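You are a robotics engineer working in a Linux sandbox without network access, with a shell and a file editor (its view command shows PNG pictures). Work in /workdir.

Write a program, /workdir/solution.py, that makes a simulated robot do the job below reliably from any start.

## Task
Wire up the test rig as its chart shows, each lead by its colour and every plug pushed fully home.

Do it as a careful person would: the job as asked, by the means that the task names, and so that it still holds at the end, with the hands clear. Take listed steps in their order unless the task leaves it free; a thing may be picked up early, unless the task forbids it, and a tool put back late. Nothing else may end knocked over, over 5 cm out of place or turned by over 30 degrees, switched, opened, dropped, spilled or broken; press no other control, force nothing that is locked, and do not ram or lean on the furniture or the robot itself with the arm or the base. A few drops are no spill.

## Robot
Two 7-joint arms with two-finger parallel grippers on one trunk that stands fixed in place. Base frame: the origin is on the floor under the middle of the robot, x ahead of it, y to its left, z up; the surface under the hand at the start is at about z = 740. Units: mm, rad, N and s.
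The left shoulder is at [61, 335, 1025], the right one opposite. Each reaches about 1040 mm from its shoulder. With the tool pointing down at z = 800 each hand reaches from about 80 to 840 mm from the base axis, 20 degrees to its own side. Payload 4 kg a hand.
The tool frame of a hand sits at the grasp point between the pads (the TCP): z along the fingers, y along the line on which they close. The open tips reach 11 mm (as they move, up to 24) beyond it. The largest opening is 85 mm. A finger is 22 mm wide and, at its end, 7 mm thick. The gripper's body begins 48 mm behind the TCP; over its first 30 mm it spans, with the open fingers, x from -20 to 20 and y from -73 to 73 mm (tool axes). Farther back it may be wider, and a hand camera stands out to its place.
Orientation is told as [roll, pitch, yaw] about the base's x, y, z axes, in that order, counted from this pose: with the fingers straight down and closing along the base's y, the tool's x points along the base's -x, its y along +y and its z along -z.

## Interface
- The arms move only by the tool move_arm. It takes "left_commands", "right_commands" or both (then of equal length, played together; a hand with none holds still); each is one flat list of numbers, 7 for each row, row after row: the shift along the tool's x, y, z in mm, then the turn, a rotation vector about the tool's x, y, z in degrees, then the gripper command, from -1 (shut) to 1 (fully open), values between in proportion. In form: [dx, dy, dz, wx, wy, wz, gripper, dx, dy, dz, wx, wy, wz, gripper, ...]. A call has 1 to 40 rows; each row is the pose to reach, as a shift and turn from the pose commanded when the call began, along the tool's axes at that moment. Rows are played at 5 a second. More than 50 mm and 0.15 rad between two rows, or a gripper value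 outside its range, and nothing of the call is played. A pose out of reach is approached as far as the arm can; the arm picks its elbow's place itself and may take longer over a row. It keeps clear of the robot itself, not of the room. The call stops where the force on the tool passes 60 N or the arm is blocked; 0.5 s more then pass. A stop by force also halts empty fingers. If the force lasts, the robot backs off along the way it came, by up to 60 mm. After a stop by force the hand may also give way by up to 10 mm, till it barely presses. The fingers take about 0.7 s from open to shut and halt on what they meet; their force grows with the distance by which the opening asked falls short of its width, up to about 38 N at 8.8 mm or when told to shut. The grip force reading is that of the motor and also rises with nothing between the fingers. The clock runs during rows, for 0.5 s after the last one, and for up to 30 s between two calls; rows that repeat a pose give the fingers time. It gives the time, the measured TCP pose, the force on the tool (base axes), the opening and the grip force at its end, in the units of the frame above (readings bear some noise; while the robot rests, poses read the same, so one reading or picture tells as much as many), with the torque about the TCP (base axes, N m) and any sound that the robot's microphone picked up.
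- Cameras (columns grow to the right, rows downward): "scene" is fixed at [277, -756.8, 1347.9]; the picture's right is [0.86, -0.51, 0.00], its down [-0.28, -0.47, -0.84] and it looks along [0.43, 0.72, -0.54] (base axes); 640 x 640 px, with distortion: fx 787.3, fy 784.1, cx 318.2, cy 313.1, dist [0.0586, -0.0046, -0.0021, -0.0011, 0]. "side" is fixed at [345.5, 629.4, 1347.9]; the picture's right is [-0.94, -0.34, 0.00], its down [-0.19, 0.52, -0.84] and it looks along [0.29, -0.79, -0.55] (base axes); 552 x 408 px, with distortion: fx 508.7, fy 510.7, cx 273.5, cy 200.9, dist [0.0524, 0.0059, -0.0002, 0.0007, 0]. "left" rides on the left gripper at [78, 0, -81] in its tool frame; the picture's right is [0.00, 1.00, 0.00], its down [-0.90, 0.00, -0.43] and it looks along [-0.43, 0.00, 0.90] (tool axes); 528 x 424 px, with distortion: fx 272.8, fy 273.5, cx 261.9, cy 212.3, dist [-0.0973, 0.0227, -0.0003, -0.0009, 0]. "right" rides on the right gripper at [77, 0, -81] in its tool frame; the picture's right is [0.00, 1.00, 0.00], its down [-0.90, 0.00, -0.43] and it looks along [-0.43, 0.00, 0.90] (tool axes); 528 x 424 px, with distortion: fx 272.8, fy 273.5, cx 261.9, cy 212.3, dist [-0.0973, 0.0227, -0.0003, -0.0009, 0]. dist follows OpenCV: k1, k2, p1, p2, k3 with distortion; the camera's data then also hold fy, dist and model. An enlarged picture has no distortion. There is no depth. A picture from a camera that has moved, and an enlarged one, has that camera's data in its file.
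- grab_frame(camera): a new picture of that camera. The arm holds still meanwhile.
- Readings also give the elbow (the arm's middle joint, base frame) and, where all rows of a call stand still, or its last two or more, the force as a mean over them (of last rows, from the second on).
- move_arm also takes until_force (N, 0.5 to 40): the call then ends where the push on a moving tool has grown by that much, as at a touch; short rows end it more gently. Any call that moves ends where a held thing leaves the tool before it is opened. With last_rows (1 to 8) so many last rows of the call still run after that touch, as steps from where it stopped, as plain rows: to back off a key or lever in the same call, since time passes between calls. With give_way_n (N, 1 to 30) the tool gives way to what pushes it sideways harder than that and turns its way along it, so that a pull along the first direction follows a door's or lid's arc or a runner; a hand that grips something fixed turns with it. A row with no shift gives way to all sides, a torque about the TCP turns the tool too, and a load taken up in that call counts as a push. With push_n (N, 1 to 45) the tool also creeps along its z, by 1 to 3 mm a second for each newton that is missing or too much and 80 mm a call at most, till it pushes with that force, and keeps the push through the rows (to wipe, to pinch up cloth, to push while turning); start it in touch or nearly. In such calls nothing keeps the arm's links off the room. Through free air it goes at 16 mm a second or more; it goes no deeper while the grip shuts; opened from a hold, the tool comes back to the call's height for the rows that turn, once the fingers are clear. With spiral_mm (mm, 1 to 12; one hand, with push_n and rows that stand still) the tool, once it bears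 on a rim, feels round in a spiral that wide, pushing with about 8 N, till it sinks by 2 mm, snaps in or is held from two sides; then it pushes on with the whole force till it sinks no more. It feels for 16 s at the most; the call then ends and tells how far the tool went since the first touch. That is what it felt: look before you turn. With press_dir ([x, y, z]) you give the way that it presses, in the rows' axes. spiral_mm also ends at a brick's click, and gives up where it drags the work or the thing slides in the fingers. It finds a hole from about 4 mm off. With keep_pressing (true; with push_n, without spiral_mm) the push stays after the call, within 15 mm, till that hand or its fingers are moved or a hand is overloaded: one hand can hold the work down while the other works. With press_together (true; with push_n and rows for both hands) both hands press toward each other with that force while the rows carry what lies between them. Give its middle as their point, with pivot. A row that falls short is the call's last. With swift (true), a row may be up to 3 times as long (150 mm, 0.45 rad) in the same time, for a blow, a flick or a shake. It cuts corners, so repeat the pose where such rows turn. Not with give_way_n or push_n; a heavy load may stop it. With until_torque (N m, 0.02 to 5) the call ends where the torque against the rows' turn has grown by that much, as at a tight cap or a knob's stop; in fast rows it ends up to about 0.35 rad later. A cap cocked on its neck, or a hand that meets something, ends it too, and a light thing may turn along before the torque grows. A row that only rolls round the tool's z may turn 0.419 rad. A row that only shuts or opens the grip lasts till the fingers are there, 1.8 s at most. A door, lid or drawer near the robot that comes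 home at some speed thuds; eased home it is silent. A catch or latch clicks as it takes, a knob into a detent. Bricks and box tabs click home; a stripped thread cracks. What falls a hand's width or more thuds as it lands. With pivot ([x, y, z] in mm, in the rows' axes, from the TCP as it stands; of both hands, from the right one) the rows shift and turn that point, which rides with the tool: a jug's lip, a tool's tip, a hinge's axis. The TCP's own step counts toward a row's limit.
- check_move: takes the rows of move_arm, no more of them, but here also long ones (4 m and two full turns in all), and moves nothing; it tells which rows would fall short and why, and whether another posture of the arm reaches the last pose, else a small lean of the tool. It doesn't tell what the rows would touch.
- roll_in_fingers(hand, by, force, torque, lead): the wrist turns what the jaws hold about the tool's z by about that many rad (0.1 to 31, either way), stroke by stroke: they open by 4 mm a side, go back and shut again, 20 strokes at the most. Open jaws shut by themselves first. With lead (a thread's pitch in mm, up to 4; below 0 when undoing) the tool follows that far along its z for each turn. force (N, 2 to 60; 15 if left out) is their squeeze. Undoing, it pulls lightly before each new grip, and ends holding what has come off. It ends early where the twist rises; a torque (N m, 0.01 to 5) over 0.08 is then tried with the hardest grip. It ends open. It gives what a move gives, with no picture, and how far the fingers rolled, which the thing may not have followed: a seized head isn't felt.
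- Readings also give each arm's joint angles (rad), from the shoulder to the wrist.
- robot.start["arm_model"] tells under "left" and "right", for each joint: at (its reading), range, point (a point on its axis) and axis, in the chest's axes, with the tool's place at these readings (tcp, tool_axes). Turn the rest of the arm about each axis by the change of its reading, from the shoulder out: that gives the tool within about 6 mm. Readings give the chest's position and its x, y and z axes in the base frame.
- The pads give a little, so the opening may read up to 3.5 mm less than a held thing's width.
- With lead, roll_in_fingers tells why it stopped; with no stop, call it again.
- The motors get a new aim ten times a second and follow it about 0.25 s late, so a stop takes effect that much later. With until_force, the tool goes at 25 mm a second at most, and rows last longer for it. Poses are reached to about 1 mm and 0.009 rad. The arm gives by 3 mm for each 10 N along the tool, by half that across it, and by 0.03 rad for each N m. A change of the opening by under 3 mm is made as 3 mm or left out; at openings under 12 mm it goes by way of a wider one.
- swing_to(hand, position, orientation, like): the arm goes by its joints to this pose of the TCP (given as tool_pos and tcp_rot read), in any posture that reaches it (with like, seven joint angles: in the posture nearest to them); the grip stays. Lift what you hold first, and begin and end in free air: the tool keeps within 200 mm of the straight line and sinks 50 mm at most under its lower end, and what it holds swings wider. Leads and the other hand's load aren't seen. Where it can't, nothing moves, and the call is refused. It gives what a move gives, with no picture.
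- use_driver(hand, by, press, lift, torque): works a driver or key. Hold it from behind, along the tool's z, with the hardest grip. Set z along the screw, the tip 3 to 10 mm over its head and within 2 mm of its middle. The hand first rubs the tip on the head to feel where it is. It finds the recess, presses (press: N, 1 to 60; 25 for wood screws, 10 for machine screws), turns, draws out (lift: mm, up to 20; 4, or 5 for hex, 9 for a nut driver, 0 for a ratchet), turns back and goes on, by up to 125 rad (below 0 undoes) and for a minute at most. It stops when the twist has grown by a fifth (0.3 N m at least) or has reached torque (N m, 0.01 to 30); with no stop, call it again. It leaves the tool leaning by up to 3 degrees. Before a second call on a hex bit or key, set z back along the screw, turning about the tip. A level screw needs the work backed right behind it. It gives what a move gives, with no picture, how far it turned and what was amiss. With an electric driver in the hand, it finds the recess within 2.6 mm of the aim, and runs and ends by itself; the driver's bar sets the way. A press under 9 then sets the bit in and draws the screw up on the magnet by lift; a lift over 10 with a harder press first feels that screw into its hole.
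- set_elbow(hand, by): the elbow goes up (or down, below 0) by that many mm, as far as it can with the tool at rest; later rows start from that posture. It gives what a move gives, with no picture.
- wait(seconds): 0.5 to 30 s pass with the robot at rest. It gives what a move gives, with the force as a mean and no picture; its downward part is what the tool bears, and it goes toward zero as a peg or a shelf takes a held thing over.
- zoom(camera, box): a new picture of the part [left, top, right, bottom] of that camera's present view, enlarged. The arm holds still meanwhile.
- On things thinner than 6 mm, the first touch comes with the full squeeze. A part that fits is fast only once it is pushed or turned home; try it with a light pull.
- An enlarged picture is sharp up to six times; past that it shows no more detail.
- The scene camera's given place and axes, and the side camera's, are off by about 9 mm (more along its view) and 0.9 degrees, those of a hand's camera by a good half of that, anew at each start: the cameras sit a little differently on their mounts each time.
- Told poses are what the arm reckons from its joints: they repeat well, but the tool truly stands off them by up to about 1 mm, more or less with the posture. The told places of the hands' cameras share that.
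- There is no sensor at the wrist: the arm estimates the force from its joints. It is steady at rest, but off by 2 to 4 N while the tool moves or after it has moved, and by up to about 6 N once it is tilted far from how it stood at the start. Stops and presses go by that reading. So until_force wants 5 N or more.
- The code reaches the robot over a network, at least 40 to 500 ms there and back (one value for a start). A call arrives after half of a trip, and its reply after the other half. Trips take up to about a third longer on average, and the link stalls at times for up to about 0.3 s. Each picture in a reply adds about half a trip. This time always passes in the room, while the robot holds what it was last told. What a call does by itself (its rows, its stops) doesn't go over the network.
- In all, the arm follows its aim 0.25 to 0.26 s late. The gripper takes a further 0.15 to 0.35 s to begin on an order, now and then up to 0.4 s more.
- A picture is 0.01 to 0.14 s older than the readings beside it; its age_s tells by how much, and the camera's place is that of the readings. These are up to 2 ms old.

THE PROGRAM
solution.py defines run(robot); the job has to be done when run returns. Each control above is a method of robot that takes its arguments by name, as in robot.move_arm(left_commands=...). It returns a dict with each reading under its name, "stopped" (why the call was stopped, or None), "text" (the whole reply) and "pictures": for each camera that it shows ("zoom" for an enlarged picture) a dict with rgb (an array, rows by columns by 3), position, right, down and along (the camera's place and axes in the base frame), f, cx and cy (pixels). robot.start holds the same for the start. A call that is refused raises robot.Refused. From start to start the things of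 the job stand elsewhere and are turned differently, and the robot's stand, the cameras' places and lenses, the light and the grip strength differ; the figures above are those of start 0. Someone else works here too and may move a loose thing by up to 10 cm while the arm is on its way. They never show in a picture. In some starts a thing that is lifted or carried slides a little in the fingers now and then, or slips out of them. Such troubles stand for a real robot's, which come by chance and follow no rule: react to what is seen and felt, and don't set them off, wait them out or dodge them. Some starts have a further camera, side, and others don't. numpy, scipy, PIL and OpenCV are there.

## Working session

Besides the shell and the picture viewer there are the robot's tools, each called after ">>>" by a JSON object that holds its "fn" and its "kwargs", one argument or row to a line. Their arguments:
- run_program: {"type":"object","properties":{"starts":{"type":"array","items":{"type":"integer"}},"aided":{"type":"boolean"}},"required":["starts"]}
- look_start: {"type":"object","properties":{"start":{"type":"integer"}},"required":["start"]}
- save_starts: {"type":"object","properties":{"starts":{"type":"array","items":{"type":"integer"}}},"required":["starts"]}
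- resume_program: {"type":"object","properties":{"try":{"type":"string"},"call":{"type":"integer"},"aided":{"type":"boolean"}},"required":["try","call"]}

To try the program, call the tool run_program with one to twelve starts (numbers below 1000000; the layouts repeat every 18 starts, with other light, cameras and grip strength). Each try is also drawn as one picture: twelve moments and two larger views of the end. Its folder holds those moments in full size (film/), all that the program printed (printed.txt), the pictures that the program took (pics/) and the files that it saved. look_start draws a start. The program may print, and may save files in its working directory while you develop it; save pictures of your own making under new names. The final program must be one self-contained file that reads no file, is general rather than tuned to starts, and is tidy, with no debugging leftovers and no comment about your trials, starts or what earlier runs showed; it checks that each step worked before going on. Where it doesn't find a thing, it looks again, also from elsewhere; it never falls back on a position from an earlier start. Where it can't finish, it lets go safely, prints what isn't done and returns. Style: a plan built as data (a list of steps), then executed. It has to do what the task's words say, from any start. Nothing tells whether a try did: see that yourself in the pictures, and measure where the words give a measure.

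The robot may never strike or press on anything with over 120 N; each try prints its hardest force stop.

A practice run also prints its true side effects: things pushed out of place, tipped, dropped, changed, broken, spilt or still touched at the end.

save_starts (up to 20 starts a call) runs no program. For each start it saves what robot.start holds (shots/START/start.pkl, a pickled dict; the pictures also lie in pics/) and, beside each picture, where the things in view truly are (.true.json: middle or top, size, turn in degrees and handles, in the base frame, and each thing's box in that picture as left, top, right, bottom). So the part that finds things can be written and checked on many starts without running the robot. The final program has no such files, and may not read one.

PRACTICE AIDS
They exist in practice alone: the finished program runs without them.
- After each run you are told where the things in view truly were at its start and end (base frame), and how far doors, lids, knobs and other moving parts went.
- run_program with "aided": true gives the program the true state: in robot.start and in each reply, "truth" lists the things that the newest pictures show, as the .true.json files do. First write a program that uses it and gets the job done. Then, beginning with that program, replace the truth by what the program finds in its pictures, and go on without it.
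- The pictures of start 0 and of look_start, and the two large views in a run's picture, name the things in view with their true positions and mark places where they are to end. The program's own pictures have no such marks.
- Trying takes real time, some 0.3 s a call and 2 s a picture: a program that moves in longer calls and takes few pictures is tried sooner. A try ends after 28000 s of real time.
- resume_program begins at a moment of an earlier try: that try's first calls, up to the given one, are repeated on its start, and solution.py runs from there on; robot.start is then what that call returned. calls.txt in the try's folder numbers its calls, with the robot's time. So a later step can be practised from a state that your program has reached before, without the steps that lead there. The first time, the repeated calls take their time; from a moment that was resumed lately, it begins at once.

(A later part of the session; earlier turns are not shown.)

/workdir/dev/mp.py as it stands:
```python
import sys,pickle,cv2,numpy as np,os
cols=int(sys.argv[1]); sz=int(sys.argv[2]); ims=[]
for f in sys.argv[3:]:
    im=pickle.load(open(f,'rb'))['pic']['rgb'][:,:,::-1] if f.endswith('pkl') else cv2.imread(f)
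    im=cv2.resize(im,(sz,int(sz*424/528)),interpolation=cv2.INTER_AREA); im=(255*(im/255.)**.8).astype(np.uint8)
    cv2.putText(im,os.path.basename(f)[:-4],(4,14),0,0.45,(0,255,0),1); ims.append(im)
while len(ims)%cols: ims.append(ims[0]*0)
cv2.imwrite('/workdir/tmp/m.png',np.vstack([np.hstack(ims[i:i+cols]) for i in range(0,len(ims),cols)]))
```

>>> {"fn": "run_program", "kwargs": {
  "starts": [0,1,2,3,4,14],
  "aided": true
}}

```text
start 0: the program ran to its end; ended at 465 s after 408 calls; force stops 0; side effects: none; picture: runs/013_start0/film.png
truly, at the start (base frame, mm): blue lead middle [808.0, -359.0, 743.0]; blue plug middle [824.0, -283.0, 745.0], turned -27.0 degrees; blue plug middle [862.0, -302.0, 745.0], turned -27.0 degrees; yellow lead middle [668.0, -389.0, 743.0]; yellow plug middle [677.0, -311.0, 745.0], turned -22.0 degrees; yellow plug middle [716.0, -326.0, 745.0], turned -22.0 degrees; orange lead middle [471.0, -233.0, 743.0]; orange plug middle [481.0, -156.0, 745.0], turned -23.0 degrees; orange plug middle [519.0, -172.0, 745.0], turned -23.0 degrees; green lead middle [711.0, 235.0, 742.0]; green plug middle [672.0, 171.0, 743.0], turned -14.0 degrees; green plug middle [713.0, 161.0, 743.0], turned -14.0 degrees; purple lead middle [468.0, 144.0, 742.0]; purple plug middle [488.0, 73.0, 743.0], turned 32.0 degrees; purple plug middle [523.0, 95.0, 743.0], turned 32.0 degrees
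truly, at the end (base frame, mm): blue lead middle [696.0, -131.0, 880.0]; blue plug middle [693.0, -183.0, 824.0], turned 17.0 degrees; blue plug middle [693.0, -95.0, 794.0], turned 65.0 degrees; yellow lead middle [667.0, -132.0, 880.0]; yellow plug middle [665.0, -184.0, 824.0], turned 18.0 degrees; yellow plug middle [665.0, -95.0, 794.0], turned 67.0 degrees; orange lead middle [641.0, -131.0, 880.0]; orange plug middle [637.0, -183.0, 824.0], turned 10.0 degrees; orange plug middle [637.0, -95.0, 794.0], turned 54.0 degrees; green lead middle [673.0, 41.0, 852.0]; green plug middle [705.0, 72.0, 808.0], turned -90.0 degrees; green plug middle [630.0, 56.0, 778.0], turned -89.0 degrees; purple lead middle [658.0, 8.0, 847.0]; purple plug middle [630.0, 26.0, 778.0], turned -90.0 degrees; purple plug middle [643.0, -41.0, 794.0], turned -90.0 degrees; motor heatsink middle [560.0, 450.0, 749.0], turned -90.0 degrees
       tip [ 0.6 -0.1 -4.3] rot [-0.2  0.   0.1] F [ 4.3 -0.2  7.9] cmd [-1.5  0.8 -2.9] 10.9
        tip [ 0.7  0.  -4.8] rot [-0.2 -0.1  0. ] F [ 4.7 -0.8  9.8] cmd [-1.9  1.1 -4.7] 10.9
      ! c368 ['heard: snap']
        tip [ 0.2  0.  -9. ] rot [-0.4  0.4 -0.1] F [5.4 0.3 6.5] cmd [-2.1  1.3 -3.1] 10.9
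        tip [ 0.2  0.1 -8.9] rot [-0.2  0.1 -0.2] F [ 4.6  0.8 -0.7] cmd [-2.3  1.7 -5.5] 10.9
    grip right 17.5 -> 17.9 corner [628.8  56.9 778.6]
    margins [((np.float64(0.27), 4), 1260), ((np.float64(0.7), 7), 1182)]
[436 s c371 p86] plug_in green ['left'] w 11.2 17.9
    rings 0
    held left corner [-0.9  0.1  7. ] lean 47.7 agree ['57/66', '21/57'] err [ 0.2 -0.6  1. ]
setback: the green plug and servo IN can't be seen together
[440 s c375 p88] take_stock green [] w 11.2 17.9
    margins [((np.float64(0.79), 4), 1227), ((np.float64(0.45), 7), 1402)]
[442 s c376 p88] plug_in green ['left'] w 11.2 17.9
    rings 1
    held left corner [-1.4 -0.1  7. ] lean 46.8 agree ['56/66', '18/52'] err [ 0.1 -0.4 -0.2]
        tip [1.1 0.5 0.2] rot [ 0.1 -0.4  0.1] F [-5.3 -0.5  0.8] cmd [-0.8 -0.5  1.4] 11.2
        tip [ 0.8  0.5 -1.3] rot [ 0.  -0.4  0.2] F [-3.6 -1.8  3.3] cmd [-0.5 -0.5  0.5] 11.2
        tip [ 0.8  0.5 -2.4] rot [ 0.2 -0.3  0.2] F [-4.8 -1.3  5. ] cmd [-1.3 -0.8 -0.8] 11.2
        tip [ 0.8 -0.1 -2.9] rot [ 0.2 -0.4  0.3] F [-5.6  0.   6.1] cmd [-1.7 -0.5 -2.6] 11.2
        tip [ 0.6 -0.1 -4. ] rot [ 0.3 -0.2 -0.3] F [-3.8 -0.9  8.1] cmd [-2.2 -0.9 -3.9] 11.2
        tip [ 0.7  0.  -4.5] rot [-0.4 -0.2  0. ] F [-3.4 -0.8  8.7] cmd [-2.7 -1.2 -5.8] 11.2
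      ! c388 ['heard: snap']
        tip [ 0.8 -0.1 -9. ] rot [ 0.2 -0.2  0.1] F [-0.1 -1.8  6.3] cmd [-3.4 -0.6 -3.7] 11.2
        tip [ 0.8 -0.  -8.9] rot [ 0.1 -0.4  0.2] F [-2.9 -2.   0.3] cmd [-3.7 -0.9 -6.1] 11.2
    grip left 17.5 -> 17.9 corner [703.6  72.8 810.2]
    margins [((np.float64(0.75), 4), 1221), ((np.float64(0.07), 7), 1345)]
[457 s c391 p90] inspect  [] w 17.9 17.9
blue left -0.7299322860802704
blue right 0.09675741003889016
yellow left -0.845592139341079
yellow right -0.5566269158854311
orange left -0.5689263933438724
orange right -0.29919435249451
purple left -0.6540291822763038
purple right -0.7197489776660859
green left -0.532477923700867
green right -0.6594260259901148
    margins [((np.float64(0.56), 4), 1324), ((np.float64(0.28), 7), 1380)]
[460 s c396 p94] stand_clear  [] w 17.9 17.9
    margins [((np.float64(0.44), 4), 1320), ((np.float64(0.33), 7), 1389)]

start 1: the program ran to its end; ended at 92 s after 91 calls; force stops 0; side effects: rig blue a is still touched; rig blue b is still touched; picture: runs/013_start1/film.png
truly, at the start (base frame, mm): blue lead middle [829.0, -321.0, 743.0]; blue plug middle [787.0, -255.0, 745.0], turned 17.0 degrees; blue plug middle [827.0, -243.0, 745.0], turned 17.0 degrees; yellow lead middle [716.0, -294.0, 743.0]; yellow plug middle [689.0, -220.0, 745.0], turned 5.0 degrees; yellow plug middle [731.0, -217.0, 745.0], turned 5.0 degrees; orange lead middle [598.0, -225.0, 743.0]; orange plug middle [572.0, -151.0, 745.0], turned 4.0 degrees; orange plug middle [614.0, -148.0, 745.0], turned 4.0 degrees; green lead middle [720.0, 282.0, 742.0]; green plug middle [723.0, 208.0, 743.0], turned 20.0 degrees; green plug middle [763.0, 222.0, 743.0], turned 20.0 degrees; purple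 lead middle [526.0, 162.0, 742.0]; purple plug middle [535.0, 89.0, 743.0], turned 23.0 degrees; purple plug middle [574.0, 105.0, 743.0], turned 23.0 degrees
truly, at the end (base frame, mm): blue lead middle [729.0, -90.0, 929.0]; blue plug middle [743.0, -134.0, 843.0], turned 20.0 degrees; blue plug middle [722.0, -30.0, 877.0], turned 61.0 degrees; yellow lead middle [716.0, -294.0, 743.0]; yellow plug middle [689.0, -220.0, 745.0], turned 5.0 degrees; yellow plug middle [731.0, -217.0, 745.0], turned 5.0 degrees; orange lead middle [598.0, -225.0, 743.0]; orange plug middle [572.0, -151.0, 745.0], turned 4.0 degrees; orange plug middle [614.0, -148.0, 745.0], turned 4.0 degrees; green lead middle [720.0, 282.0, 742.0]; green plug middle [723.0, 208.0, 743.0], turned 20.0 degrees; green plug middle [763.0, 222.0, 743.0], turned 20.0 degrees; purple lead middle [526.0, 162.0, 742.0]; purple plug middle [535.0, 89.0, 743.0], turned 23.0 degrees; purple plug middle [574.0, 105.0, 743.0], turned 23.0 degrees; wiring chart middle [954.0, 16.0, 873.0], turned -99.0 degrees
), ((np.float64(0.81), 7), 1196)]
[60 s c54 p25] measure_plugs blue [] w 10.5 10.5
    held left corner [-2.7 -0.9  8.8] lean 54.0 agree ['57/87', '51/79'] err [ 1.1 -0.3  1.2]
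    held right corner [-2.6  2.9  6.9] lean 43.2 agree ['46/67', '55/82'] err [ 1.8 -1.2  0.8]
    margins [((np.float64(0.41), 4), 1431), ((np.float64(0.6), 4), 1309)]
[63 s c59 p29] plug_in blue ['right'] w 10.5 10.5
    rings 0
    held right corner [-3.3  2.3  6.5] lean 43.8 agree ['43/59', '49/81'] err [ 1.8 -1.2  1.1]
setback: the blue plug and motor A can't be seen together
[69 s c63 p31] take_stock blue [] w 10.5 10.5
    margins [((np.float64(0.52), 7), 1328), ((np.float64(0.78), 7), 1196)]
[69 s c63 p31] measure_plugs blue [] w 10.5 10.5
    held left corner [-2.9 -0.2  9.2] lean 54.0 agree ['53/67', '56/79'] err [ 0.9 -0.6  0.5]
    held right corner [-3.   3.1  6.7] lean 43.3 agree ['53/67', '53/81'] err [ 1.6 -1.9  0.6]
    margins [((np.float64(0.41), 4), 1432), ((np.float64(0.6), 4), 1313)]
[72 s c68 p35] plug_in blue ['right'] w 10.5 10.5
    rings 0
    held right corner [-3.6  2.6  6.5] lean 43.8 agree ['43/58', '44/81'] err [ 1.2 -0.6  1. ]
setback: the blue plug and motor A can't be seen together
[76 s c72 p37] take_stock blue [] w 10.5 10.5
    margins [((np.float64(0.6), 7), 1327), ((np.float64(0.81), 7), 1200)]
[76 s c72 p37] measure_plugs blue [] w 10.5 10.5
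    held left corner [-3.2 -0.2  8.9] lean 54.2 agree ['54/66', '52/80'] err [ 1.9 -0.9  1.3]
    held right corner [-2.5  3.1  6.9] lean 43.4 agree ['47/67', '55/82'] err [ 1.6 -1.6  0.6]
    margins [((np.float64(0.4), 4), 1432), ((np.float64(0.6), 4), 1314)]
[80 s c77 p41] plug_in blue ['right'] w 10.5 10.5
    rings 0
    held right corner [-3.4  2.8  6.5] lean 43.7 agree ['47/58', '56/81'] err [ 0.8 -1.3  0.2]
setback: the blue plug and motor A can't be seen together
[84 s c81 p43] take_stock blue [] w 10.5 10.5
    margins [((np.float64(0.67), 7), 1326), ((np.float64(0.8), 7), 1201)]
[84 s c81 p43] measure_plugs blue [] w 10.5 10.5
    held left corner [-2.4 -0.4  9. ] lean 53.9 agree ['50/67', '55/78'] err [1.4 0.1 0.9]
    held right corner [-2.6  2.3  6.6] lean 43.3 agree ['54/69', '50/82'] err [ 1.3 -1.   0.9]
    margins [((np.float64(0.39), 4), 1432), ((np.float64(0.61), 4), 1314)]
[87 s c86 p47] plug_in blue ['right'] w 10.5 10.5
    rings 0
    held right corner [-3.8  2.9  6.6] lean 43.8 agree ['42/58', '47/81'] err [ 1.4 -0.8  0.1]
setback: the blue plug and motor A can't be seen together

start 2: the program ran to its end; ended at 133 s after 105 calls; force stops 0; side effects: rig blue b is still touched; picture: runs/013_start2/film.png
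truly, at the start (base frame, mm): blue lead middle [874.0, -287.0, 743.0]; blue plug middle [854.0, -212.0, 745.0], turned 0.0 degrees; blue plug middle [896.0, -212.0, 745.0], turned 0.0 degrees; yellow lead middle [649.0, -353.0, 743.0]; yellow plug middle [632.0, -276.0, 745.0], turned -3.0 degrees; yellow plug middle [674.0, -278.0, 745.0], turned -2.0 degrees; orange lead middle [522.0, -208.0, 743.0]; orange plug middle [504.0, -132.0, 745.0], turned -2.0 degrees; orange plug middle [546.0, -134.0, 745.0], turned -2.0 degrees; green lead middle [714.0, 264.0, 742.0]; green plug middle [697.0, 191.0, 743.0], turned 3.0 degrees; green plug middle [739.0, 194.0, 743.0], turned 3.0 degrees; purple lead middle [524.0, 163.0, 742.0]; purple plug middle [465.0, 118.0, 743.0], turned -37.0 degrees; purple plug middle [498.0, 93.0, 743.0], turned -37.0 degrees
truly, at the end (base frame, mm): blue lead middle [692.0, -87.0, 891.0]; blue plug middle [693.0, -134.0, 824.0], turned 19.0 degrees; blue plug middle [691.0, -45.0, 813.0], turned 72.0 degrees; yellow lead middle [649.0, -353.0, 743.0]; yellow plug middle [632.0, -276.0, 745.0], turned -3.0 degrees; yellow plug middle [674.0, -278.0, 745.0], turned -2.0 degrees; orange lead middle [522.0, -208.0, 743.0]; orange plug middle [504.0, -132.0, 745.0], turned -2.0 degrees; orange plug middle [546.0, -134.0, 745.0], turned -2.0 degrees; green lead middle [714.0, 264.0, 742.0]; green plug middle [697.0, 191.0, 743.0], turned 3.0 degrees; green plug middle [739.0, 194.0, 743.0], turned 3.0 degrees; purple lead middle [524.0, 163.0, 742.0]; purple plug middle [465.0, 118.0, 743.0], turned -37.0 degrees; purple plug middle [498.0, 93.0, 743.0], turned -37.0 degrees; wiring chart middle [891.0, 88.0, 873.0], turned -83.0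 degrees
p [ 0.3 -0.2 -4.3] rot [ 0.2 -0.5  0. ] F [ 1.9 -0.8  7.1] cmd [-0.2  1.  -1.6] 10.4
        tip [ 0.3 -0.4 -6.8] rot [-0.  -0.3  0.1] F [ 1.7 -0.8  7.2] cmd [-0.8  1.  -1.5] 10.4
        tip [ 0.4 -0.2 -7.3] rot [-0.1 -0.6  0. ] F [ 2.3 -1.   9.8] cmd [-0.7  0.9 -3.4] 10.4
        tip [ 0.5 -0.2 -8. ] rot [ 0.3 -0.4  0.4] F [ 1.6 -1.6 12.6] cmd [-1.2  1.4 -5. ] 10.4
        tip [ 0.4 -0.2 -8.5] rot [ 0.  -0.2  0.3] F [ 1.4 -1.7 14.7] cmd [-1.5  1.2 -6.9] 10.4
        tip [ 0.4 -0.3 -8.9] rot [-0.  -0.5  0.2] F [ 2.2 -2.7 16.8] cmd [-1.6  1.4 -8.9] 10.4
      ! c72 ['heard: snap']
        tip [  0.7  -0.1 -13. ] rot [ 0.  -0.4  0.3] F [ 2.8 -2.  14.3] cmd [-2.3  1.4 -7.2] 10.1
        tip [  0.8  -0.3 -13. ] rot [ 0.3 -0.5  0. ] F [ 4.2 -0.3  1.9] cmd [-2.5  1.8 -9.6] 10.1
    grip right 16.8 -> 17.3 corner [ 690.4 -133.7  827.4]
    margins [((np.float64(0.54), 7), 1346), ((np.float64(0.59), 4), 1198)]
[104 s c75 p26] plug_in blue ['left'] w 10.4 17.3
    rings 0
    held left corner [-2.4 -0.3  8.9] lean 52.9 agree ['43/65', '46/60'] err [-0.   0.4  0.8]
setback: the blue plug and controller A can't be seen together
[108 s c79 p28] take_stock blue [] w 10.4 17.3
    margins [((np.float64(0.56), 7), 1283), ((np.float64(0.35), 4), 1292)]
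[110 s c80 p28] plug_in blue ['left'] w 10.4 17.3
    rings 0
    held left corner [-2.8  0.1  9.2] lean 53.0 agree ['43/66', '50/64'] err [ 0.4 -0.4  0.5]
setback: the blue plug and controller A can't be seen together
[114 s c84 p30] take_stock blue [] w 10.4 17.3
    margins [((np.float64(0.56), 7), 1284), ((np.float64(0.41), 7), 1208)]
[116 s c85 p30] plug_in blue ['left'] w 10.4 17.3
    rings 0
    held left corner [-2.  -0.2  9.2] lean 53.1 agree ['45/65', '42/62'] err [-0.7  0.1  1.5]
setback: the blue plug and controller A can't be seen together
[120 s c89 p32] take_stock blue [] w 10.4 17.3
    margins [((np.float64(0.56), 7), 1285), ((np.float64(0.28), 4), 1238)]
[122 s c90 p32] plug_in blue ['left'] w 10.4 17.3
    rings 0
    held left corner [-2.8 -0.2  9.3] lean 53.0 agree ['41/65', '42/50'] err [-0.3  0.5  1.1]
setback: the blue plug and controller A can't be seen together
[126 s c94 p34] take_stock blue [] w 10.4 17.3
    margins [((np.float64(0.54), 7), 1284), ((np.float64(0.61), 4), 1255)]
[129 s c95 p34] plug_in blue ['left'] w 10.4 17.3
    rings 0
    held left corner [-3.  -0.1  9.7] lean 53.0 agree ['42/67', '48/54'] err [ 0.4 -0.7  0.9]
setback: the blue plug and controller A can't be seen together

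start 3: the program ran to its end; ended at 105 s after 98 calls; force stops 0; side effects: rig blue b is still touched; picture: runs/013_start3/film.png
truly, at the start (base frame, mm): blue lead middle [786.0, -311.0, 743.0]; blue plug middle [809.0, -237.0, 745.0], turned -33.0 degrees; blue plug middle [844.0, -259.0, 745.0], turned -33.0 degrees; yellow lead middle [690.0, -301.0, 743.0]; yellow plug middle [662.0, -228.0, 745.0], turned 5.0 degrees; yellow plug middle [704.0, -224.0, 745.0], turned 5.0 degrees; orange lead middle [567.0, -316.0, 743.0]; orange plug middle [541.0, -242.0, 745.0], turned 3.0 degrees; orange plug middle [583.0, -239.0, 745.0], turned 3.0 degrees; green lead middle [688.0, 295.0, 742.0]; green plug middle [694.0, 222.0, 743.0], turned 22.0 degrees; green plug middle [733.0, 237.0, 743.0], turned 22.0 degrees; purple lead middle [564.0, 303.0, 742.0]; purple plug middle [548.0, 231.0, 743.0], turned 4.0 degrees; purple plug middle [590.0, 234.0, 743.0], turned 4.0 degrees
truly, at the end (base frame, mm): blue lead middle [692.0, -86.0, 891.0]; blue plug middle [693.0, -134.0, 824.0], turned 16.0 degrees; blue plug middle [691.0, -44.0, 813.0], turned 66.0 degrees; yellow lead middle [690.0, -301.0, 743.0]; yellow plug middle [662.0, -228.0, 745.0], turned 5.0 degrees; yellow plug middle [704.0, -224.0, 745.0], turned 5.0 degrees; orange lead middle [567.0, -316.0, 743.0]; orange plug middle [541.0, -242.0, 745.0], turned 3.0 degrees; orange plug middle [583.0, -239.0, 745.0], turned 3.0 degrees; green lead middle [688.0, 295.0, 742.0]; green plug middle [694.0, 222.0, 743.0], turned 22.0 degrees; green plug middle [733.0, 237.0, 743.0], turned 22.0 degrees; purple lead middle [564.0, 303.0, 742.0]; purple plug middle [548.0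, 231.0, 743.0], turned 4.0 degrees; purple plug middle [590.0, 234.0, 743.0], turned 4.0 degrees; wiring chart middle [870.0, 52.0, 873.0], turned -90.0 degrees
 0.1] 10.1
        tip [ 0.3 -0.3 -3.2] rot [-0.  -0.1 -0. ] F [ 3.  -0.4  5. ] cmd [-0.2  0.4 -0.3] 10.1
        tip [ 0.3 -0.2 -4.5] rot [ 0.1 -0.3 -0.2] F [ 1.4 -0.4  7.6] cmd [ 0.   0.5 -1.3] 10.1
        tip [ 0.3 -0.5 -6.9] rot [ 0.3 -0.3  0.1] F [ 1.5 -0.8  7. ] cmd [-0.5  1.1 -1.4] 10.1
        tip [ 0.4 -0.3 -7.5] rot [-0.  -0.2 -0. ] F [-0.5 -1.7  9.6] cmd [-1.   0.8 -3.2] 10.1
        tip [ 0.4 -0.3 -8. ] rot [ 0.  -0.5 -0.1] F [ 0.8 -1.2 11.2] cmd [-1.   1.3 -5. ] 10.1
        tip [ 0.1 -0.1 -8.6] rot [ 0.1 -0.6 -0.1] F [ 0.1 -1.9 13.8] cmd [-1.1  1.4 -6.8] 10.1
      ! c65 ['heard: snap']
        tip [  0.1  -0.1 -12.8] rot [0.4 0.1 0.3] F [ 1.5 -0.9 10.8] cmd [-2.   1.9 -5. ] 10.1
        tip [  0.1  -0.2 -12.9] rot [ 0.1  0.1 -0. ] F [3.5 1.2 1.6] cmd [-1.9  1.8 -7.4] 10.1
    grip right 16.8 -> 17.3 corner [ 691.  -133.7  828.1]
    margins [((np.float64(0.46), 7), 1349), ((np.float64(0.6), 4), 1194)]
[79 s c68 p24] plug_in blue ['left'] w 10.4 17.3
    rings 0
    held left corner [-1.1 -0.9  9.8] lean 52.2 agree ['63/87', '42/64'] err [-0.1  0.4  1.1]
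setback: the blue plug and controller A can't be seen together
[82 s c72 p26] take_stock blue [] w 10.4 17.3
    margins [((np.float64(0.46), 7), 1291), ((np.float64(0.35), 4), 1279)]
[84 s c73 p26] plug_in blue ['left'] w 10.4 17.3
    rings 0
    held left corner [-0.9 -0.3  9.4] lean 51.9 agree ['55/66', '41/64'] err [-0.6  0.9  2. ]
setback: the blue plug and controller A can't be seen together
[87 s c77 p28] take_stock blue [] w 10.4 17.3
    margins [((np.float64(0.44), 7), 1291), ((np.float64(0.39), 7), 1209)]
[89 s c78 p28] plug_in blue ['left'] w 10.4 17.3
    rings 0
    held left corner [-1.3 -0.6  9.4] lean 52.1 agree ['56/66', '33/64'] err [-0.1  0.1  2.3]
setback: the blue plug and controller A can't be seen together
[93 s c82 p30] take_stock blue [] w 10.4 17.3
    margins [((np.float64(0.44), 7), 1290), ((np.float64(0.28), 4), 1240)]
[96 s c83 p30] plug_in blue ['left'] w 10.4 17.3
    rings 0
    held left corner [-1.1 -0.7  9.6] lean 52.4 agree ['58/83', '27/52'] err [0.1 1.  1.6]
setback: the blue plug and controller A can't be seen together
[99 s c87 p32] take_stock blue [] w 10.4 17.3
    margins [((np.float64(0.47), 7), 1291), ((np.float64(0.61), 4), 1257)]
[102 s c88 p32] plug_in blue ['left'] w 10.4 17.3
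    rings 0
    held left corner [-1.3 -1.  10. ] lean 52.5 agree ['60/86', '29/53'] err [0.4 0.5 1.4]
setback: the blue plug and controller A can't be seen together

start 4: the program ran to its end; ended at 238 s after 200 calls; force stops 0; side effects: rig yellow b is still touched; picture: runs/013_start4/film.png
truly, at the start (base frame, mm): blue lead middle [796.0, -353.0, 743.0]; blue plug middle [761.0, -284.0, 745.0], turned 11.0 degrees; blue plug middle [802.0, -275.0, 745.0], turned 12.0 degrees; yellow lead middle [662.0, -299.0, 743.0]; yellow plug middle [643.0, -223.0, 745.0], turned -1.0 degrees; yellow plug middle [685.0, -224.0, 745.0], turned -1.0 degrees; orange lead middle [481.0, -280.0, 743.0]; orange plug middle [511.0, -207.0, 745.0], turned -38.0 degrees; orange plug middle [544.0, -233.0, 745.0], turned -38.0 degrees; green lead middle [713.0, 288.0, 742.0]; green plug middle [696.0, 216.0, 743.0], turned 3.0 degrees; green plug middle [737.0, 219.0, 743.0], turned 3.0 degrees; purple lead middle [523.0, 283.0, 742.0]; purple plug middle [521.0, 209.0, 743.0], turned 15.0 degrees; purple plug middle [562.0, 220.0, 743.0], turned 15.0 degrees; motor heatsink middle [560.0, 500.0, 749.0], turned -90.0 degrees
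truly, at the end (base frame, mm): blue lead middle [695.0, -81.0, 880.0]; blue plug middle [693.0, -134.0, 824.0], turned 22.0 degrees; blue plug middle [693.0, -45.0, 794.0], turned 74.0 degrees; yellow lead middle [665.0, -87.0, 891.0]; yellow plug middle [665.0, -134.0, 824.0], turned 15.0 degrees; yellow plug middle [663.0, -45.0, 813.0], turned 67.0 degrees; orange lead middle [481.0, -280.0, 743.0]; orange plug middle [511.0, -207.0, 745.0], turned -38.0 degrees; orange plug middle [544.0, -233.0, 745.0], turned -38.0 degrees; green lead middle [713.0, 288.0, 742.0]; green plug middle [696.0, 216.0, 743.0], turned 3.0 degrees; green plug middle [737.0, 219.0, 743.0], turned 3.0 degrees; purple lead middle [523.0, 283.0, 742.0]; purple plug middle [521.0, 209.0, 743.0], turned 15.0 degrees; purple plug middle [562.0, 220.0, 743.0], turned 15.0 degrees; wiring chart middle [863.0, 37.0, 873.0], turned -88.0 degrees
0.1 -1.8  0.8]
        tip [ 0.2 -0.2  0.1] rot [-0.   0.2 -0.3] F [-1.4  0.1 -0.1] cmd [-0.4  0.2  1.4] 10.0
        tip [ 0.7 -0.7 -1.4] rot [-0.  -0.1 -0.3] F [ 1.9 -0.5  1.8] cmd [-0.6  0.6  0.5] 10.0
        tip [ 0.5 -0.8 -2.6] rot [-0.  -0.2 -0.4] F [ 1.6 -0.9  5.3] cmd [-0.6  0.7 -0.7] 10.0
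        tip [ 1.  -0.6 -4.2] rot [ 0.  -0.2 -0. ] F [ 2.1 -1.8  6.2] cmd [-1.5  0.9 -1.5] 10.0
        tip [ 0.6 -0.4 -6.5] rot [ 0.   0.1 -0.4] F [ 3.4 -0.6  6.2] cmd [-1.6  1.1 -1.5] 10.0
        tip [ 0.8 -0.8 -7.6] rot [-0.   0.1 -0.5] F [ 2.8 -1.6  9.7] cmd [-2.3  1.7 -2.8] 10.0
        tip [ 0.7 -0.7 -8.1] rot [-0.   0.2 -0.2] F [ 2.5 -1.9 11.1] cmd [-2.9  1.8 -4.7] 10.0
        tip [ 0.6 -0.7 -8.5] rot [-0.  -0.1 -0.4] F [ 3.6 -2.2 14.1] cmd [-3.2  2.2 -6.6] 10.0
        tip [  0.5  -0.5 -10.7] rot [-0.1  0.  -0.4] F [ 5.5 -1.5 11.2] cmd [-3.7  2.3 -6.8] 10.0
      ! c167 ['heard: snap']
        tip [  0.5  -0.5 -13.1] rot [-0.1 -0.1 -0.5] F [ 5.1 -3.7 14.3] cmd [-4.1  2.6 -6.8] 10.0
        tip [  0.4  -0.6 -13.1] rot [-0.2 -0.1 -0.5] F [ 1.5 -0.6  2.1] cmd [-4.3  2.8 -9.2] 10.0
    grip right 16.8 -> 17.2 corner [ 662.9 -134.4  823.8]
    margins [((np.float64(0.64), 4), 1355), ((np.float64(0.53), 4), 1171)]
[215 s c170 p54] plug_in yellow ['left'] w 10.4 17.2
    rings 0
    held left corner [-4.  -0.6  9.2] lean 49.7 agree ['52/64', '49/62'] err [-0.3 -0.6  1.1]
setback: the yellow plug and controller B can't be seen together
[218 s c174 p56] take_stock yellow [] w 10.4 17.2
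    margins [((np.float64(0.71), 4), 1291), ((np.float64(0.26), 4), 1249)]
[221 s c175 p56] plug_in yellow ['left'] w 10.4 17.2
    rings 0
    held left corner [-3.4 -0.5  9.8] lean 49.6 agree ['52/66', '51/64'] err [-0.4 -0.8  0.9]
setback: the yellow plug and controller B can't be seen together
[224 s c179 p58] take_stock yellow [] w 10.4 17.2
    margins [((np.float64(0.71), 4), 1290), ((np.float64(0.4), 4), 1227)]
[227 s c180 p58] plug_in yellow ['left'] w 10.4 17.2
    rings 0
    held left corner [-3.3 -0.2  9.5] lean 49.8 agree ['51/64', '45/60'] err [ 0.  -1.   0.4]
setback: the yellow plug and controller B can't be seen together
[231 s c184 p60] take_stock yellow [] w 10.4 17.2
    margins [((np.float64(0.71), 4), 1291), ((np.float64(0.2), 4), 1250)]
[233 s c185 p60] plug_in yellow ['left'] w 10.4 17.2
    rings 0
    held left corner [-3.7 -0.7 10.4] lean 49.7 agree ['41/69', '45/54'] err [ 0.5 -0.8  0.7]
setback: the yellow plug and controller B can't be seen together

start 14: the program ran to its end; ended at 402 s after 354 calls; force stops 0; side effects: rig purple b is still touched; picture: runs/013_start14/film.png
truly, at the start (base frame, mm): blue lead middle [743.0, -455.0, 743.0]; blue plug middle [713.0, -383.0, 745.0], turned 7.0 degrees; blue plug middle [755.0, -378.0, 745.0], turned 7.0 degrees; yellow lead middle [617.0, -448.0, 743.0]; yellow plug middle [614.0, -370.0, 745.0], turned -14.0 degrees; yellow plug middle [655.0, -380.0, 745.0], turned -14.0 degrees; orange lead middle [440.0, -334.0, 743.0]; orange plug middle [396.0, -269.0, 745.0], turned 18.0 degrees; orange plug middle [436.0, -255.0, 745.0], turned 18.0 degrees; green lead middle [735.0, 127.0, 742.0]; green plug middle [679.0, 79.0, 743.0], turned -32.0 degrees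; green plug middle [715.0, 56.0, 743.0], turned -32.0 degrees; purple lead middle [445.0, 74.0, 742.0]; purple plug middle [461.0, 1.0, 743.0], turned 28.0 degrees; purple plug middle [498.0, 21.0, 743.0], turned 28.0 degrees; motor heatsink middle [510.0, 400.0, 749.0], turned -90.0 degrees
truly, at the end (base frame, mm): blue lead middle [644.0, -181.0, 880.0]; blue plug middle [643.0, -234.0, 824.0], turned 15.0 degrees; blue plug middle [643.0, -145.0, 794.0], turned 64.0 degrees; yellow lead middle [616.0, -181.0, 881.0]; yellow plug middle [615.0, -234.0, 824.0], turned 23.0 degrees; yellow plug middle [615.0, -145.0, 794.0], turned 76.0 degrees; orange lead middle [589.0, -182.0, 880.0]; orange plug middle [587.0, -234.0, 824.0], turned 11.0 degrees; orange plug middle [587.0, -145.0, 793.0], turned 56.0 degrees; green lead middle [735.0, 127.0, 742.0]; green plug middle [679.0, 79.0, 743.0], turned -32.0 degrees; green plug middle [715.0, 56.0, 743.0], turned -32.0 degrees; purple lead middle [612.0, -25.0, 1005.0]; purple plug middle [606.0, -30.0, 900.0], turned -29.0 degrees; purple plug middle [558.0, -19.0, 1061.0], turned -90.0 degrees; wiring chart middle [874.0, -109.0, 873.0], turned -89.0 degrees
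(0.76), 6), 1352)]
[363 s c305 p78] take_second purple [] w 26.0 10.8
    p79 plugs [] true [array([ 49.7, -23.3,  -2.5]), array([  2.6, -18.8, 156.5])]
    p80 plugs [] true [array([ 49.7, -23.3,  -2.5]), array([  2.6, -18.8, 156.5])]
    p81 plugs [(array([ 61. , -23. ,  -6.9]), 'tilt', array([-1.5,  0.3, 57. ]), 'yaw 2', 'err', array([11.1,  0.3, -4.4]))] true 
    gap 5.5
    p82 plugs [(array([-10.2,   1.8,   4.8]), 'tilt', array([ 4.9, -0.1, 56.8]), 'yaw 17', 'err', array([1.5, 1.5, 0.4]))] true 
    gap 6.0
    p83 plugs [(array([-1. , -0.3, -0.3]), 'tilt', array([ 5.4, -2.9, 56.7]), 'yaw 12', 'err', array([1. , 0.5, 0.1]))] true 
    p84 plugs [(array([0.9, 0.1, 0.1]), 'tilt', array([ 2.2, -3.7, 56.8]), 'yaw 10', 'err', array([1.8, 0.5, 0.2]))] true 
    grip left 0 -> 12.9 corner [606.6 -29.2 903.7]
    grip left 26.0 -> 26.5 corner [606.6 -29.2 903.7]
setback: the fingers did not get the purple plug
[383 s c322 p84] take_stock purple [] w 26.5 10.8
    margins [((np.float64(0.44), 4), 1290), ((np.float64(0.75), 6), 1353)]
[383 s c322 p84] take_second purple [] w 26.5 10.8
    p85 plugs [] true [array([ 49.7, -23.3,  -4.5]), array([  1.7, -19. , 156.5])]
    p86 plugs [] true [array([ 49.7, -23.3,  -5.5]), array([  1.7, -19. , 156.5])]
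    p87 plugs [(array([ 64.9, -23.1, -12.7]), 'tilt', array([ 0.7,  1.4, 57. ]), 'yaw 0', 'err', array([15.2,  0.4, -7.2]))] true 
    gap -0.6
    MOVE the hands would touch take 1156 [('left', array([114.7, -12.6, -60.2]), 465, array([ 0.4,  0.5, -0.9,  2. ,  1.4,  1. ,  1.2]))]
setback: the hands would touch
[390 s c329 p87] take_stock purple [] w 26.5 10.8
    margins [((np.float64(0.44), 4), 1398), ((np.float64(0.76), 6), 1353)]
[390 s c329 p87] take_second purple [] w 26.5 10.8
    p88 plugs [] true [array([ 49.7, -23.3,  -5.5]), array([  0.7, -19.1, 156.5])]
    p89 plugs [] true [array([ 49.7, -23.3,  -5.5]), array([  0.7, -19.1, 156.5])]
    p90 plugs [(array([ 63.6, -22.9, -12. ]), 'tilt', array([ 0.2,  0.8, 57. ]), 'yaw 3', 'err', array([13.9,  0.5, -6.5]))] true 
    gap 0.0
    p91 plugs [(array([-13.1,   0.9,   6.6]), 'tilt', array([ 2.9,  0. , 56.9]), 'yaw 6', 'err', array([1.1, 0.6, 0. ]))] true 
    p92 plugs [(array([-7.1,  0.3,  2.2]), 'tilt', array([16.3, -0.4, 54.6]), 'yaw -63', 'err', array([-4.6,  0.8,  2. ]))] true 
    gap -5.5
    MOVE the hands would touch take 1156 [('left', array([20.8, 24.1, 10.8]), 503, array([ 0.5,  0.7, -0.8,  1.7,  1.6,  1.1,  1.1]))]
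setback: the hands would touch
```

```bash
cd /workdir; grep -v "tip \[" runs/013_start0/printed.txt | sed 's/np.float64//g' | cut -c1-220 | tail -n +20 | head -120
```

```text
    grip left 0 -> 10.4 corner [ 565.     6.2 1003.5]
    grip right 26.0 -> 26.4 corner [ 551.   -10.2 1122.4]
    margins [(((0.44), 7), 1412), (((0.16), 7), 1312)]
[45 s c36 p16] take_second blue [] w 10.4 26.4
    p17 plugs [(array([ 1.1, -4.9,  4.2]), 'tilt', array([-13.3,   2.8,  55.3]), 'yaw 1', 'err', array([-1.6,  0.1,  1.5]))] true 
    p18 plugs [(array([ 0.2, -0.4, -0.3]), 'tilt', array([-13.1,   3.8,  55.3]), 'yaw 14', 'err', array([-1.5, -0.2,  1.2]))] true 
    grip right 0 -> 9.9 corner [533.6 -34.4 943.2]
    margins [(((0.55), 7), 1413), (((0.27), 4), 1204)]
[55 s c43 p18] measure_plugs blue [] w 10.4 9.9
    held left corner [-2.3  0.1 10.1] lean 51.6 agree ['53/66', '68/79'] err [-0.2 -0.7  1.1]
    held right corner [0.9 1.4 7.4] lean 44.1 agree ['54/65', '57/85'] err [ 0.4 -1.2  1.2]
    margins [(((0.44), 7), 1403), (((0.62), 4), 1297)]
[56 s c48 p22] plug_in blue ['right'] w 10.4 9.9
    rings 1
    held right corner [0.5 1.4 7.8] lean 44.3 agree ['50/60', '61/85'] err [ 0.4 -1.4  0.9]
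      ! c64 ['heard: snap']
    grip right 16.8 -> 16.8 corner [ 691.8 -183.2  826.3]
    margins [(((0.59), 7), 1337), (((0.59), 4), 1181)]
[77 s c67 p24] plug_in blue ['left'] w 10.4 16.8
    rings 1
    held left corner [-2.1  1.  10.4] lean 51.3 agree ['60/85', '58/66'] err [-0.5 -1.3  0.4]
      ! c88 ['heard: snap']
    grip left 16.8 -> 16.8 corner [691.8 -93.3 798.4]
    margins [(((0.63), 7), 1256), (((0.34), 4), 1262)]
[99 s c91 p26] pick_up yellow [] w 16.8 16.8
    line 314 grips [(0, -21), (5, -21), (5, -37)]
    cord shift [ 0.5 -1.   0. ] at [ 654.5 -422.1  742. ]
      ! c97 ["stopped in row 10 (right hand): the force on the tool changed by as much as was asked; the commanded pose now lies on the row's line, as far along as the tool got"]
    grip right 0 -> 3.5 corner [ 647.6 -436.9  740.3]
    margins [(((-0.02), 7), 1417), (((0.46), 7), 1244)]
[116 s c100 p28] take_first yellow [] w 25.9 3.5
    p29 plugs [(array([ -1.3, -37.7,   1.9]), 'tilt', array([-0.8,  0.4, 57. ]), 'yaw -20', 'err', array([ 0. , -0.9,  0.4])), (array([-1.5, -0.4, -0.8]), 'tilt', array([ 0.2,  1.2, 57. ]), 'yaw -2', 'err', array([ 1.4, 
    p30 plugs [(array([0.8, 0.3, 0.8]), 'tilt', array([-2. ,  1.3, 57. ]), 'yaw -4', 'err', array([-0.9,  0. ,  1.4]))] true 
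    grip left 0 -> 10.4 corner [558.6   1.  999. ]
    grip right 26.0 -> 26.4 corner [ 548.4  -11.  1121.6]
    margins [(((0.42), 7), 1411), (((0.15), 7), 1320)]
[128 s c109 p30] take_second yellow [] w 10.4 26.4
    p31 plugs [(array([-2.8, -3.7,  4.1]), 'tilt', array([-14.6,   2.8,  55. ]), 'yaw -16', 'err', array([-3.8,  0.1,  1.4]))] true 
    p32 plugs [(array([ 2.7,  0.2, -0.6]), 'tilt', array([-13.8,  -0.6,  55.3]), 'yaw 1', 'err', array([-0.9, -0.7,  0.9]))] true 
    grip right 0 -> 9.9 corner [529.6 -36.3 943.3]
    margins [(((0.56), 4), 1413), (((0.26), 4), 1215)]
[139 s c116 p32] measure_plugs yellow [] w 10.4 9.9
    held left corner [-1.7  0.1  9.8] lean 50.8 agree ['54/66', '62/77'] err [ 0.9 -0.2  1. ]
    held right corner [-1.4  1.   8.6] lean 44.2 agree ['60/71', '62/85'] err [ 0.2 -1.5  1.1]
    margins [(((0.46), 7), 1402), (((0.6), 4), 1329)]
[140 s c121 p36] plug_in yellow ['right'] w 10.4 9.9
    rings 1
    held right corner [-1.7  1.3  8.3] lean 44.8 agree ['52/61', '59/81'] err [ 0.3 -1.5  1. ]
      ! c139 ['heard: snap']
    grip right 16.8 -> 16.8 corner [ 663.3 -184.6  827.2]
    margins [(((0.58), 7), 1346), (((0.48), 4), 1215)]
[162 s c142 p38] plug_in yellow ['left'] w 10.4 16.8
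    rings 1
    held left corner [-1.2  0.7  9.9] lean 50.4 agree ['52/64', '54/63'] err [ 0.  -0.7  0.9]
      ! c161 ['heard: snap']
    grip left 16.8 -> 16.8 corner [664.1 -94.8 798.7]
    margins [(((0.64), 7), 1265), (((0.25), 4), 1318)]
[184 s c164 p40] pick_up orange [] w 16.8 16.8
    line 291 grips [(0, -24), (5, -24), (5, -40)]
    cord shift [ 0. -1.  0.] at [ 456.7 -266.4  742. ]
      ! c170 ["stopped in row 9 (right hand): the force on the tool changed by as much as was asked; the commanded pose now lies on the row's line, as far along as the tool got"]
    grip right 0 -> 3.2 corner [ 450.2 -281.4  740.3]
    margins [(((-0.03), 7), 1417), (((0.3), 4), 1346)]
[199 s c173 p42] take_first orange [] w 25.9 3.2
    p43 plugs [(array([-1. , -7.8, -3.6]), 'tilt', array([-2.1, -6.9, 56.5]), 'yaw -2', 'err', array([0.2, 0. , 0.8])), (array([ 6.4, 30.1, 13. ]), 'tilt', array([-2.4, -7.2, 56.5]), 'yaw -5', 'err', array([ 0.5, -0.3,  
    p44 plugs [(array([-0.4, -0.2,  0.7]), 'tilt', array([-3.1, -7.6, 56.4]), 'yaw -14', 'err', array([-0.7,  0.2,  1.1]))] true 
    grip left 0 -> 10.4 corner [ 584.3   16.9 1013.2]
    grip right 26.0 -> 25.9 corner [ 548.9  -11.  1122.2]
    margins [(((0.43), 7), 1411), (((0.1), 7), 1328)]
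[212 s c182 p44] take_second orange [] w 9.9 25.9
    p45 plugs [(array([ 1.3,  1.6, -2.8]), 'tilt', array([-9.7,  6.1, 55.8]), 'yaw -2', 'err', array([ 0.8, -0.1,  0.6]))] true 
    p46 plugs [(array([-1.5,  0.1,  0.9]), 'tilt', array([-13.5,   4.9,  55.2]), 'yaw -1', 'err', array([-1.1, -0.1,  1.4]))] true 
    grip right 0 -> 10.4 corner [524.2 -33.  938.1]
    margins [(((0.55), 4), 1414), (((0.27), 4), 1192)]
[222 s c189 p46] measure_plugs orange [] w 9.9 10.4
    held left corner [-1.1  0.1 10.4] lean 52.0 agree ['54/67', '60/78'] err [ 0.3 -0.9  1.2]
    held right corner [-1.2  1.   9. ] lean 44.6 agree ['57/73', '56/85'] err [-0.1 -1.6  1.3]
    margins [(((0.49), 7), 1404), (((0.61), 4), 1279)]
[224 s c194 p50] plug_in orange ['right'] w 9.9 10.4
    rings 1
    held right corner [-1.2  1.4  8.9] lean 44.8 agree ['51/63', '51/82'] err [ 0.3 -1.   1.2]
      ! c213 ['heard: snap']
    grip right 16.8 -> 16.8 corner [ 635.  -184.2  827.3]
    margins [(((0.45), 7), 1352), (((0.39), 4), 1165)]
[246 s c216 p52] plug_in orange ['left'] w 9.9 16.8
    rings 1
    held left corner [-1.   0.4 11.3] lean 51.9 agree ['53/68', '51/69'] err [-0.7 -0.9  1. ]
      ! c237 ['heard: snap']
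    grip left 16.8 -> 16.8 corner [636.3 -94.1 799.5]
    margins [(((0.5), 7), 1268), (((0.33), 4), 1224)]
[269 s c240 p54] pick_up purple [] w 16.8 16.8
    line 281 grips [(0, 35), (5, 35), (5, 50)]
    cord shift [0.  0.5 0. ] at [447.5 170.8 742. ]
      ! c246 ["stopped in row 10 (left hand): the force on the tool changed by as much as was asked; the commanded pose now lies on the row's line, as far along as the tool got"]
    grip left 0 -> 1.3 corner [437.9 181.6 740. ]
    margins [(((0.3), 4), 1303), (((0.44), 4), 1343)]
[285 s c249 p56] take_first purple [] w 0.8 25.9
    p57 plugs [(array([-1.2, 19.1, -2.7]), 'tilt', array([-6.2,  0.9, 56.7]), 'yaw 8', 'err', array([-1.8, -0.6,  0.7])), (array([  3.9, -12.3,   3. ]), 'tilt', array([-6.3,  0.6, 56.7]), 'yaw 6', 'err', array([-1.7, -0.
    p58 plugs [(array([ 2.2,  0.1, -0.6]), 'tilt', array([-6.5,  0.3, 56.6]), 'yaw 3', 'err', array([ 0.5, -0. , -0.1]))] true 
    grip right 0 -> 11.2 corner [ 570.    -4.7 1000.3]
    grip left 26.0 -> 25.9 corner [ 548.9   11.6 1114.7]
    margins [(((-0.01), 7), 1355), (((0.46), 4), 1314)]
[300 s c258 p58] take_second purple [] w 25.9 11.2
    p59 plugs [(array([ -0.1,   7.7, -23.4]), 'tilt', array([-0.7,  5.4, 56.7]), 'yaw -11', 'err', array([-1.1,  0. ,  0. ]))] true 
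    p60 plugs [(array([-0.5,  0.2,  0.4]), 'tilt', array([-3.5,  6.3, 56.5]), 'yaw -3', 'err', array([-1.7,  0.1,  0.4]))] true 
    grip left 0 -> 11.2 corner [559.4   9.9 884.3]
    margins [(((0.36), 4), 1357), (((0.68), 6), 1322)]
[311 s c265 p60] measure_plugs purple [] w 11.2 10.9
    held left corner [-5.4  0.3  8.8] lean 51.6 agree ['53/68', '58/88'] err [ 0.1 -0.   0.2]
    grip left 26.0 -> 25.9 corner [558.6  57.  998. ]
setback: the purple plug sits badly in the left hand
[317 s c270 p62] take_stock purple [] w 25.6 10.9
    margins [(((0.54), 4), 1425), (((0.5), 4), 1361)]
[317 s c270 p62] take_second purple [] w 25.6 10.9
    p63 plugs [(array([  6.2,  -7.5, -30.7]), 'tilt', array([ 2.3,  9.8, 56.1]), 'yaw -15', 'err', array([-0.5, -0.5,  0.7]))] true 
    p64 plugs [(array([-1. ,  5.7,  0.3]), 'tilt', array([ 0.3,  7.5, 56.5]), 'yaw -2', 'err', array([-1.5,  0.4,  1.1]))] true 
    p65 plugs [(array([-0.9,  0.1, -0.3]), 'tilt', array([ 9.3,  7.8, 55.7]), 'yaw -2', 'err', array([-1.5,  0.5,  0.7]))] true 
    p66 plugs [(array([ 2.7, -0.1, -1.1]), 'tilt', array([ 8.4,  7.3, 55.9]), 'yaw 2', 'err', array([ 1.2,  0.2, -0.4]))] true 
    grip left 0 -> 11.2 corner [567.7  -3.  874. ]
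    margins [(((0.39), 4), 1340), (((0.69), 6), 1328)]
```

View /workdir/runs/013_start0/film.png

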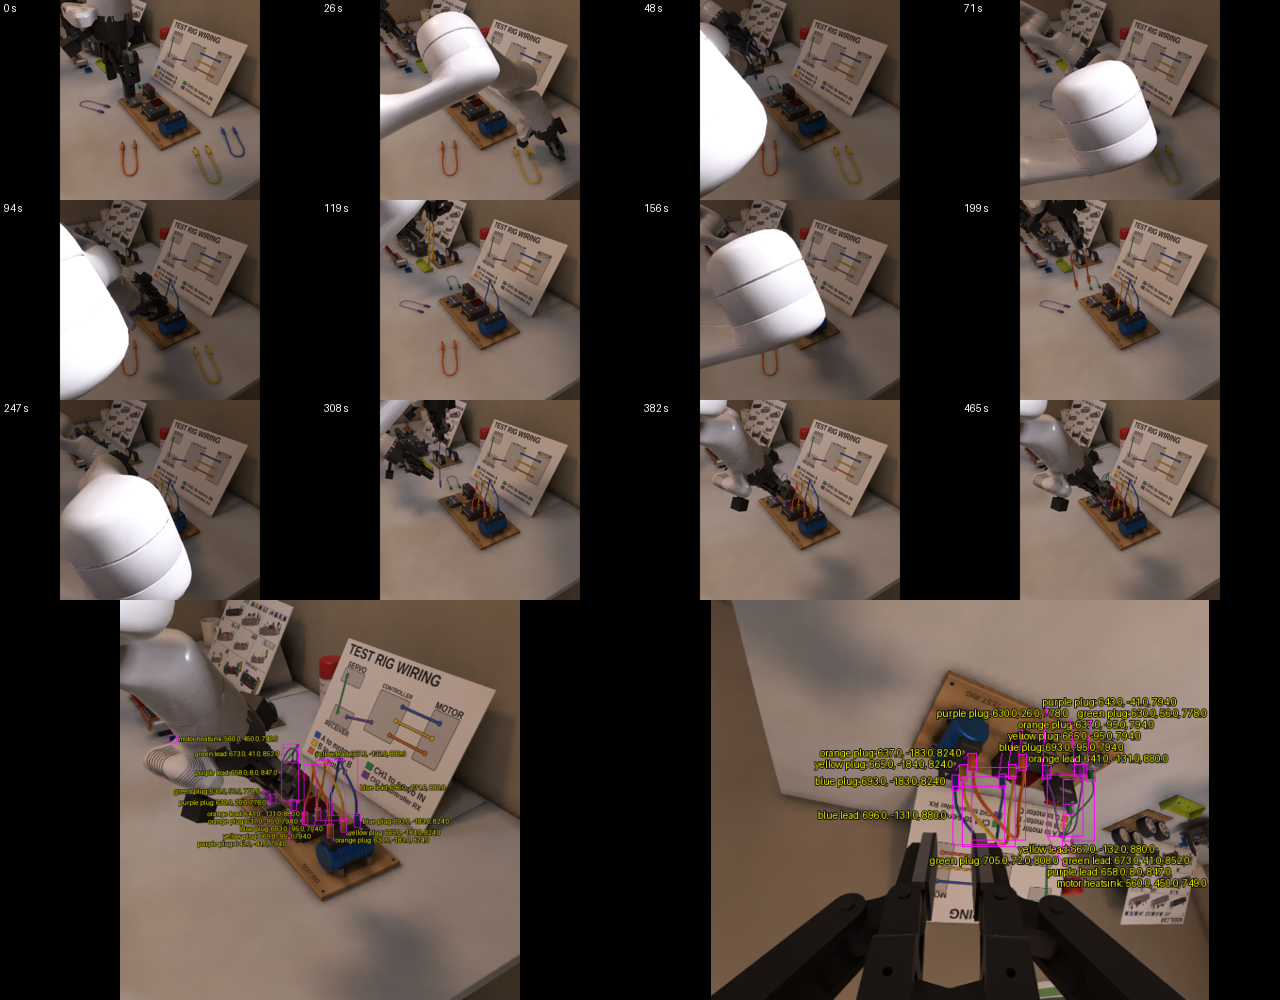

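```bash
cd /workdir && python3 dev/mp.py 4 400 runs/013_start1/03[01]_*.pkl runs/013_start2/02[5678]_*.pkl runs/013_start3/02[56]_*.pkl runs/013_start4/05[56]_*.pkl runs/013_start0/08[78]_*.pkl runs/013_start0/07[1-4]_*.pkl
```

```text
(no output)
```

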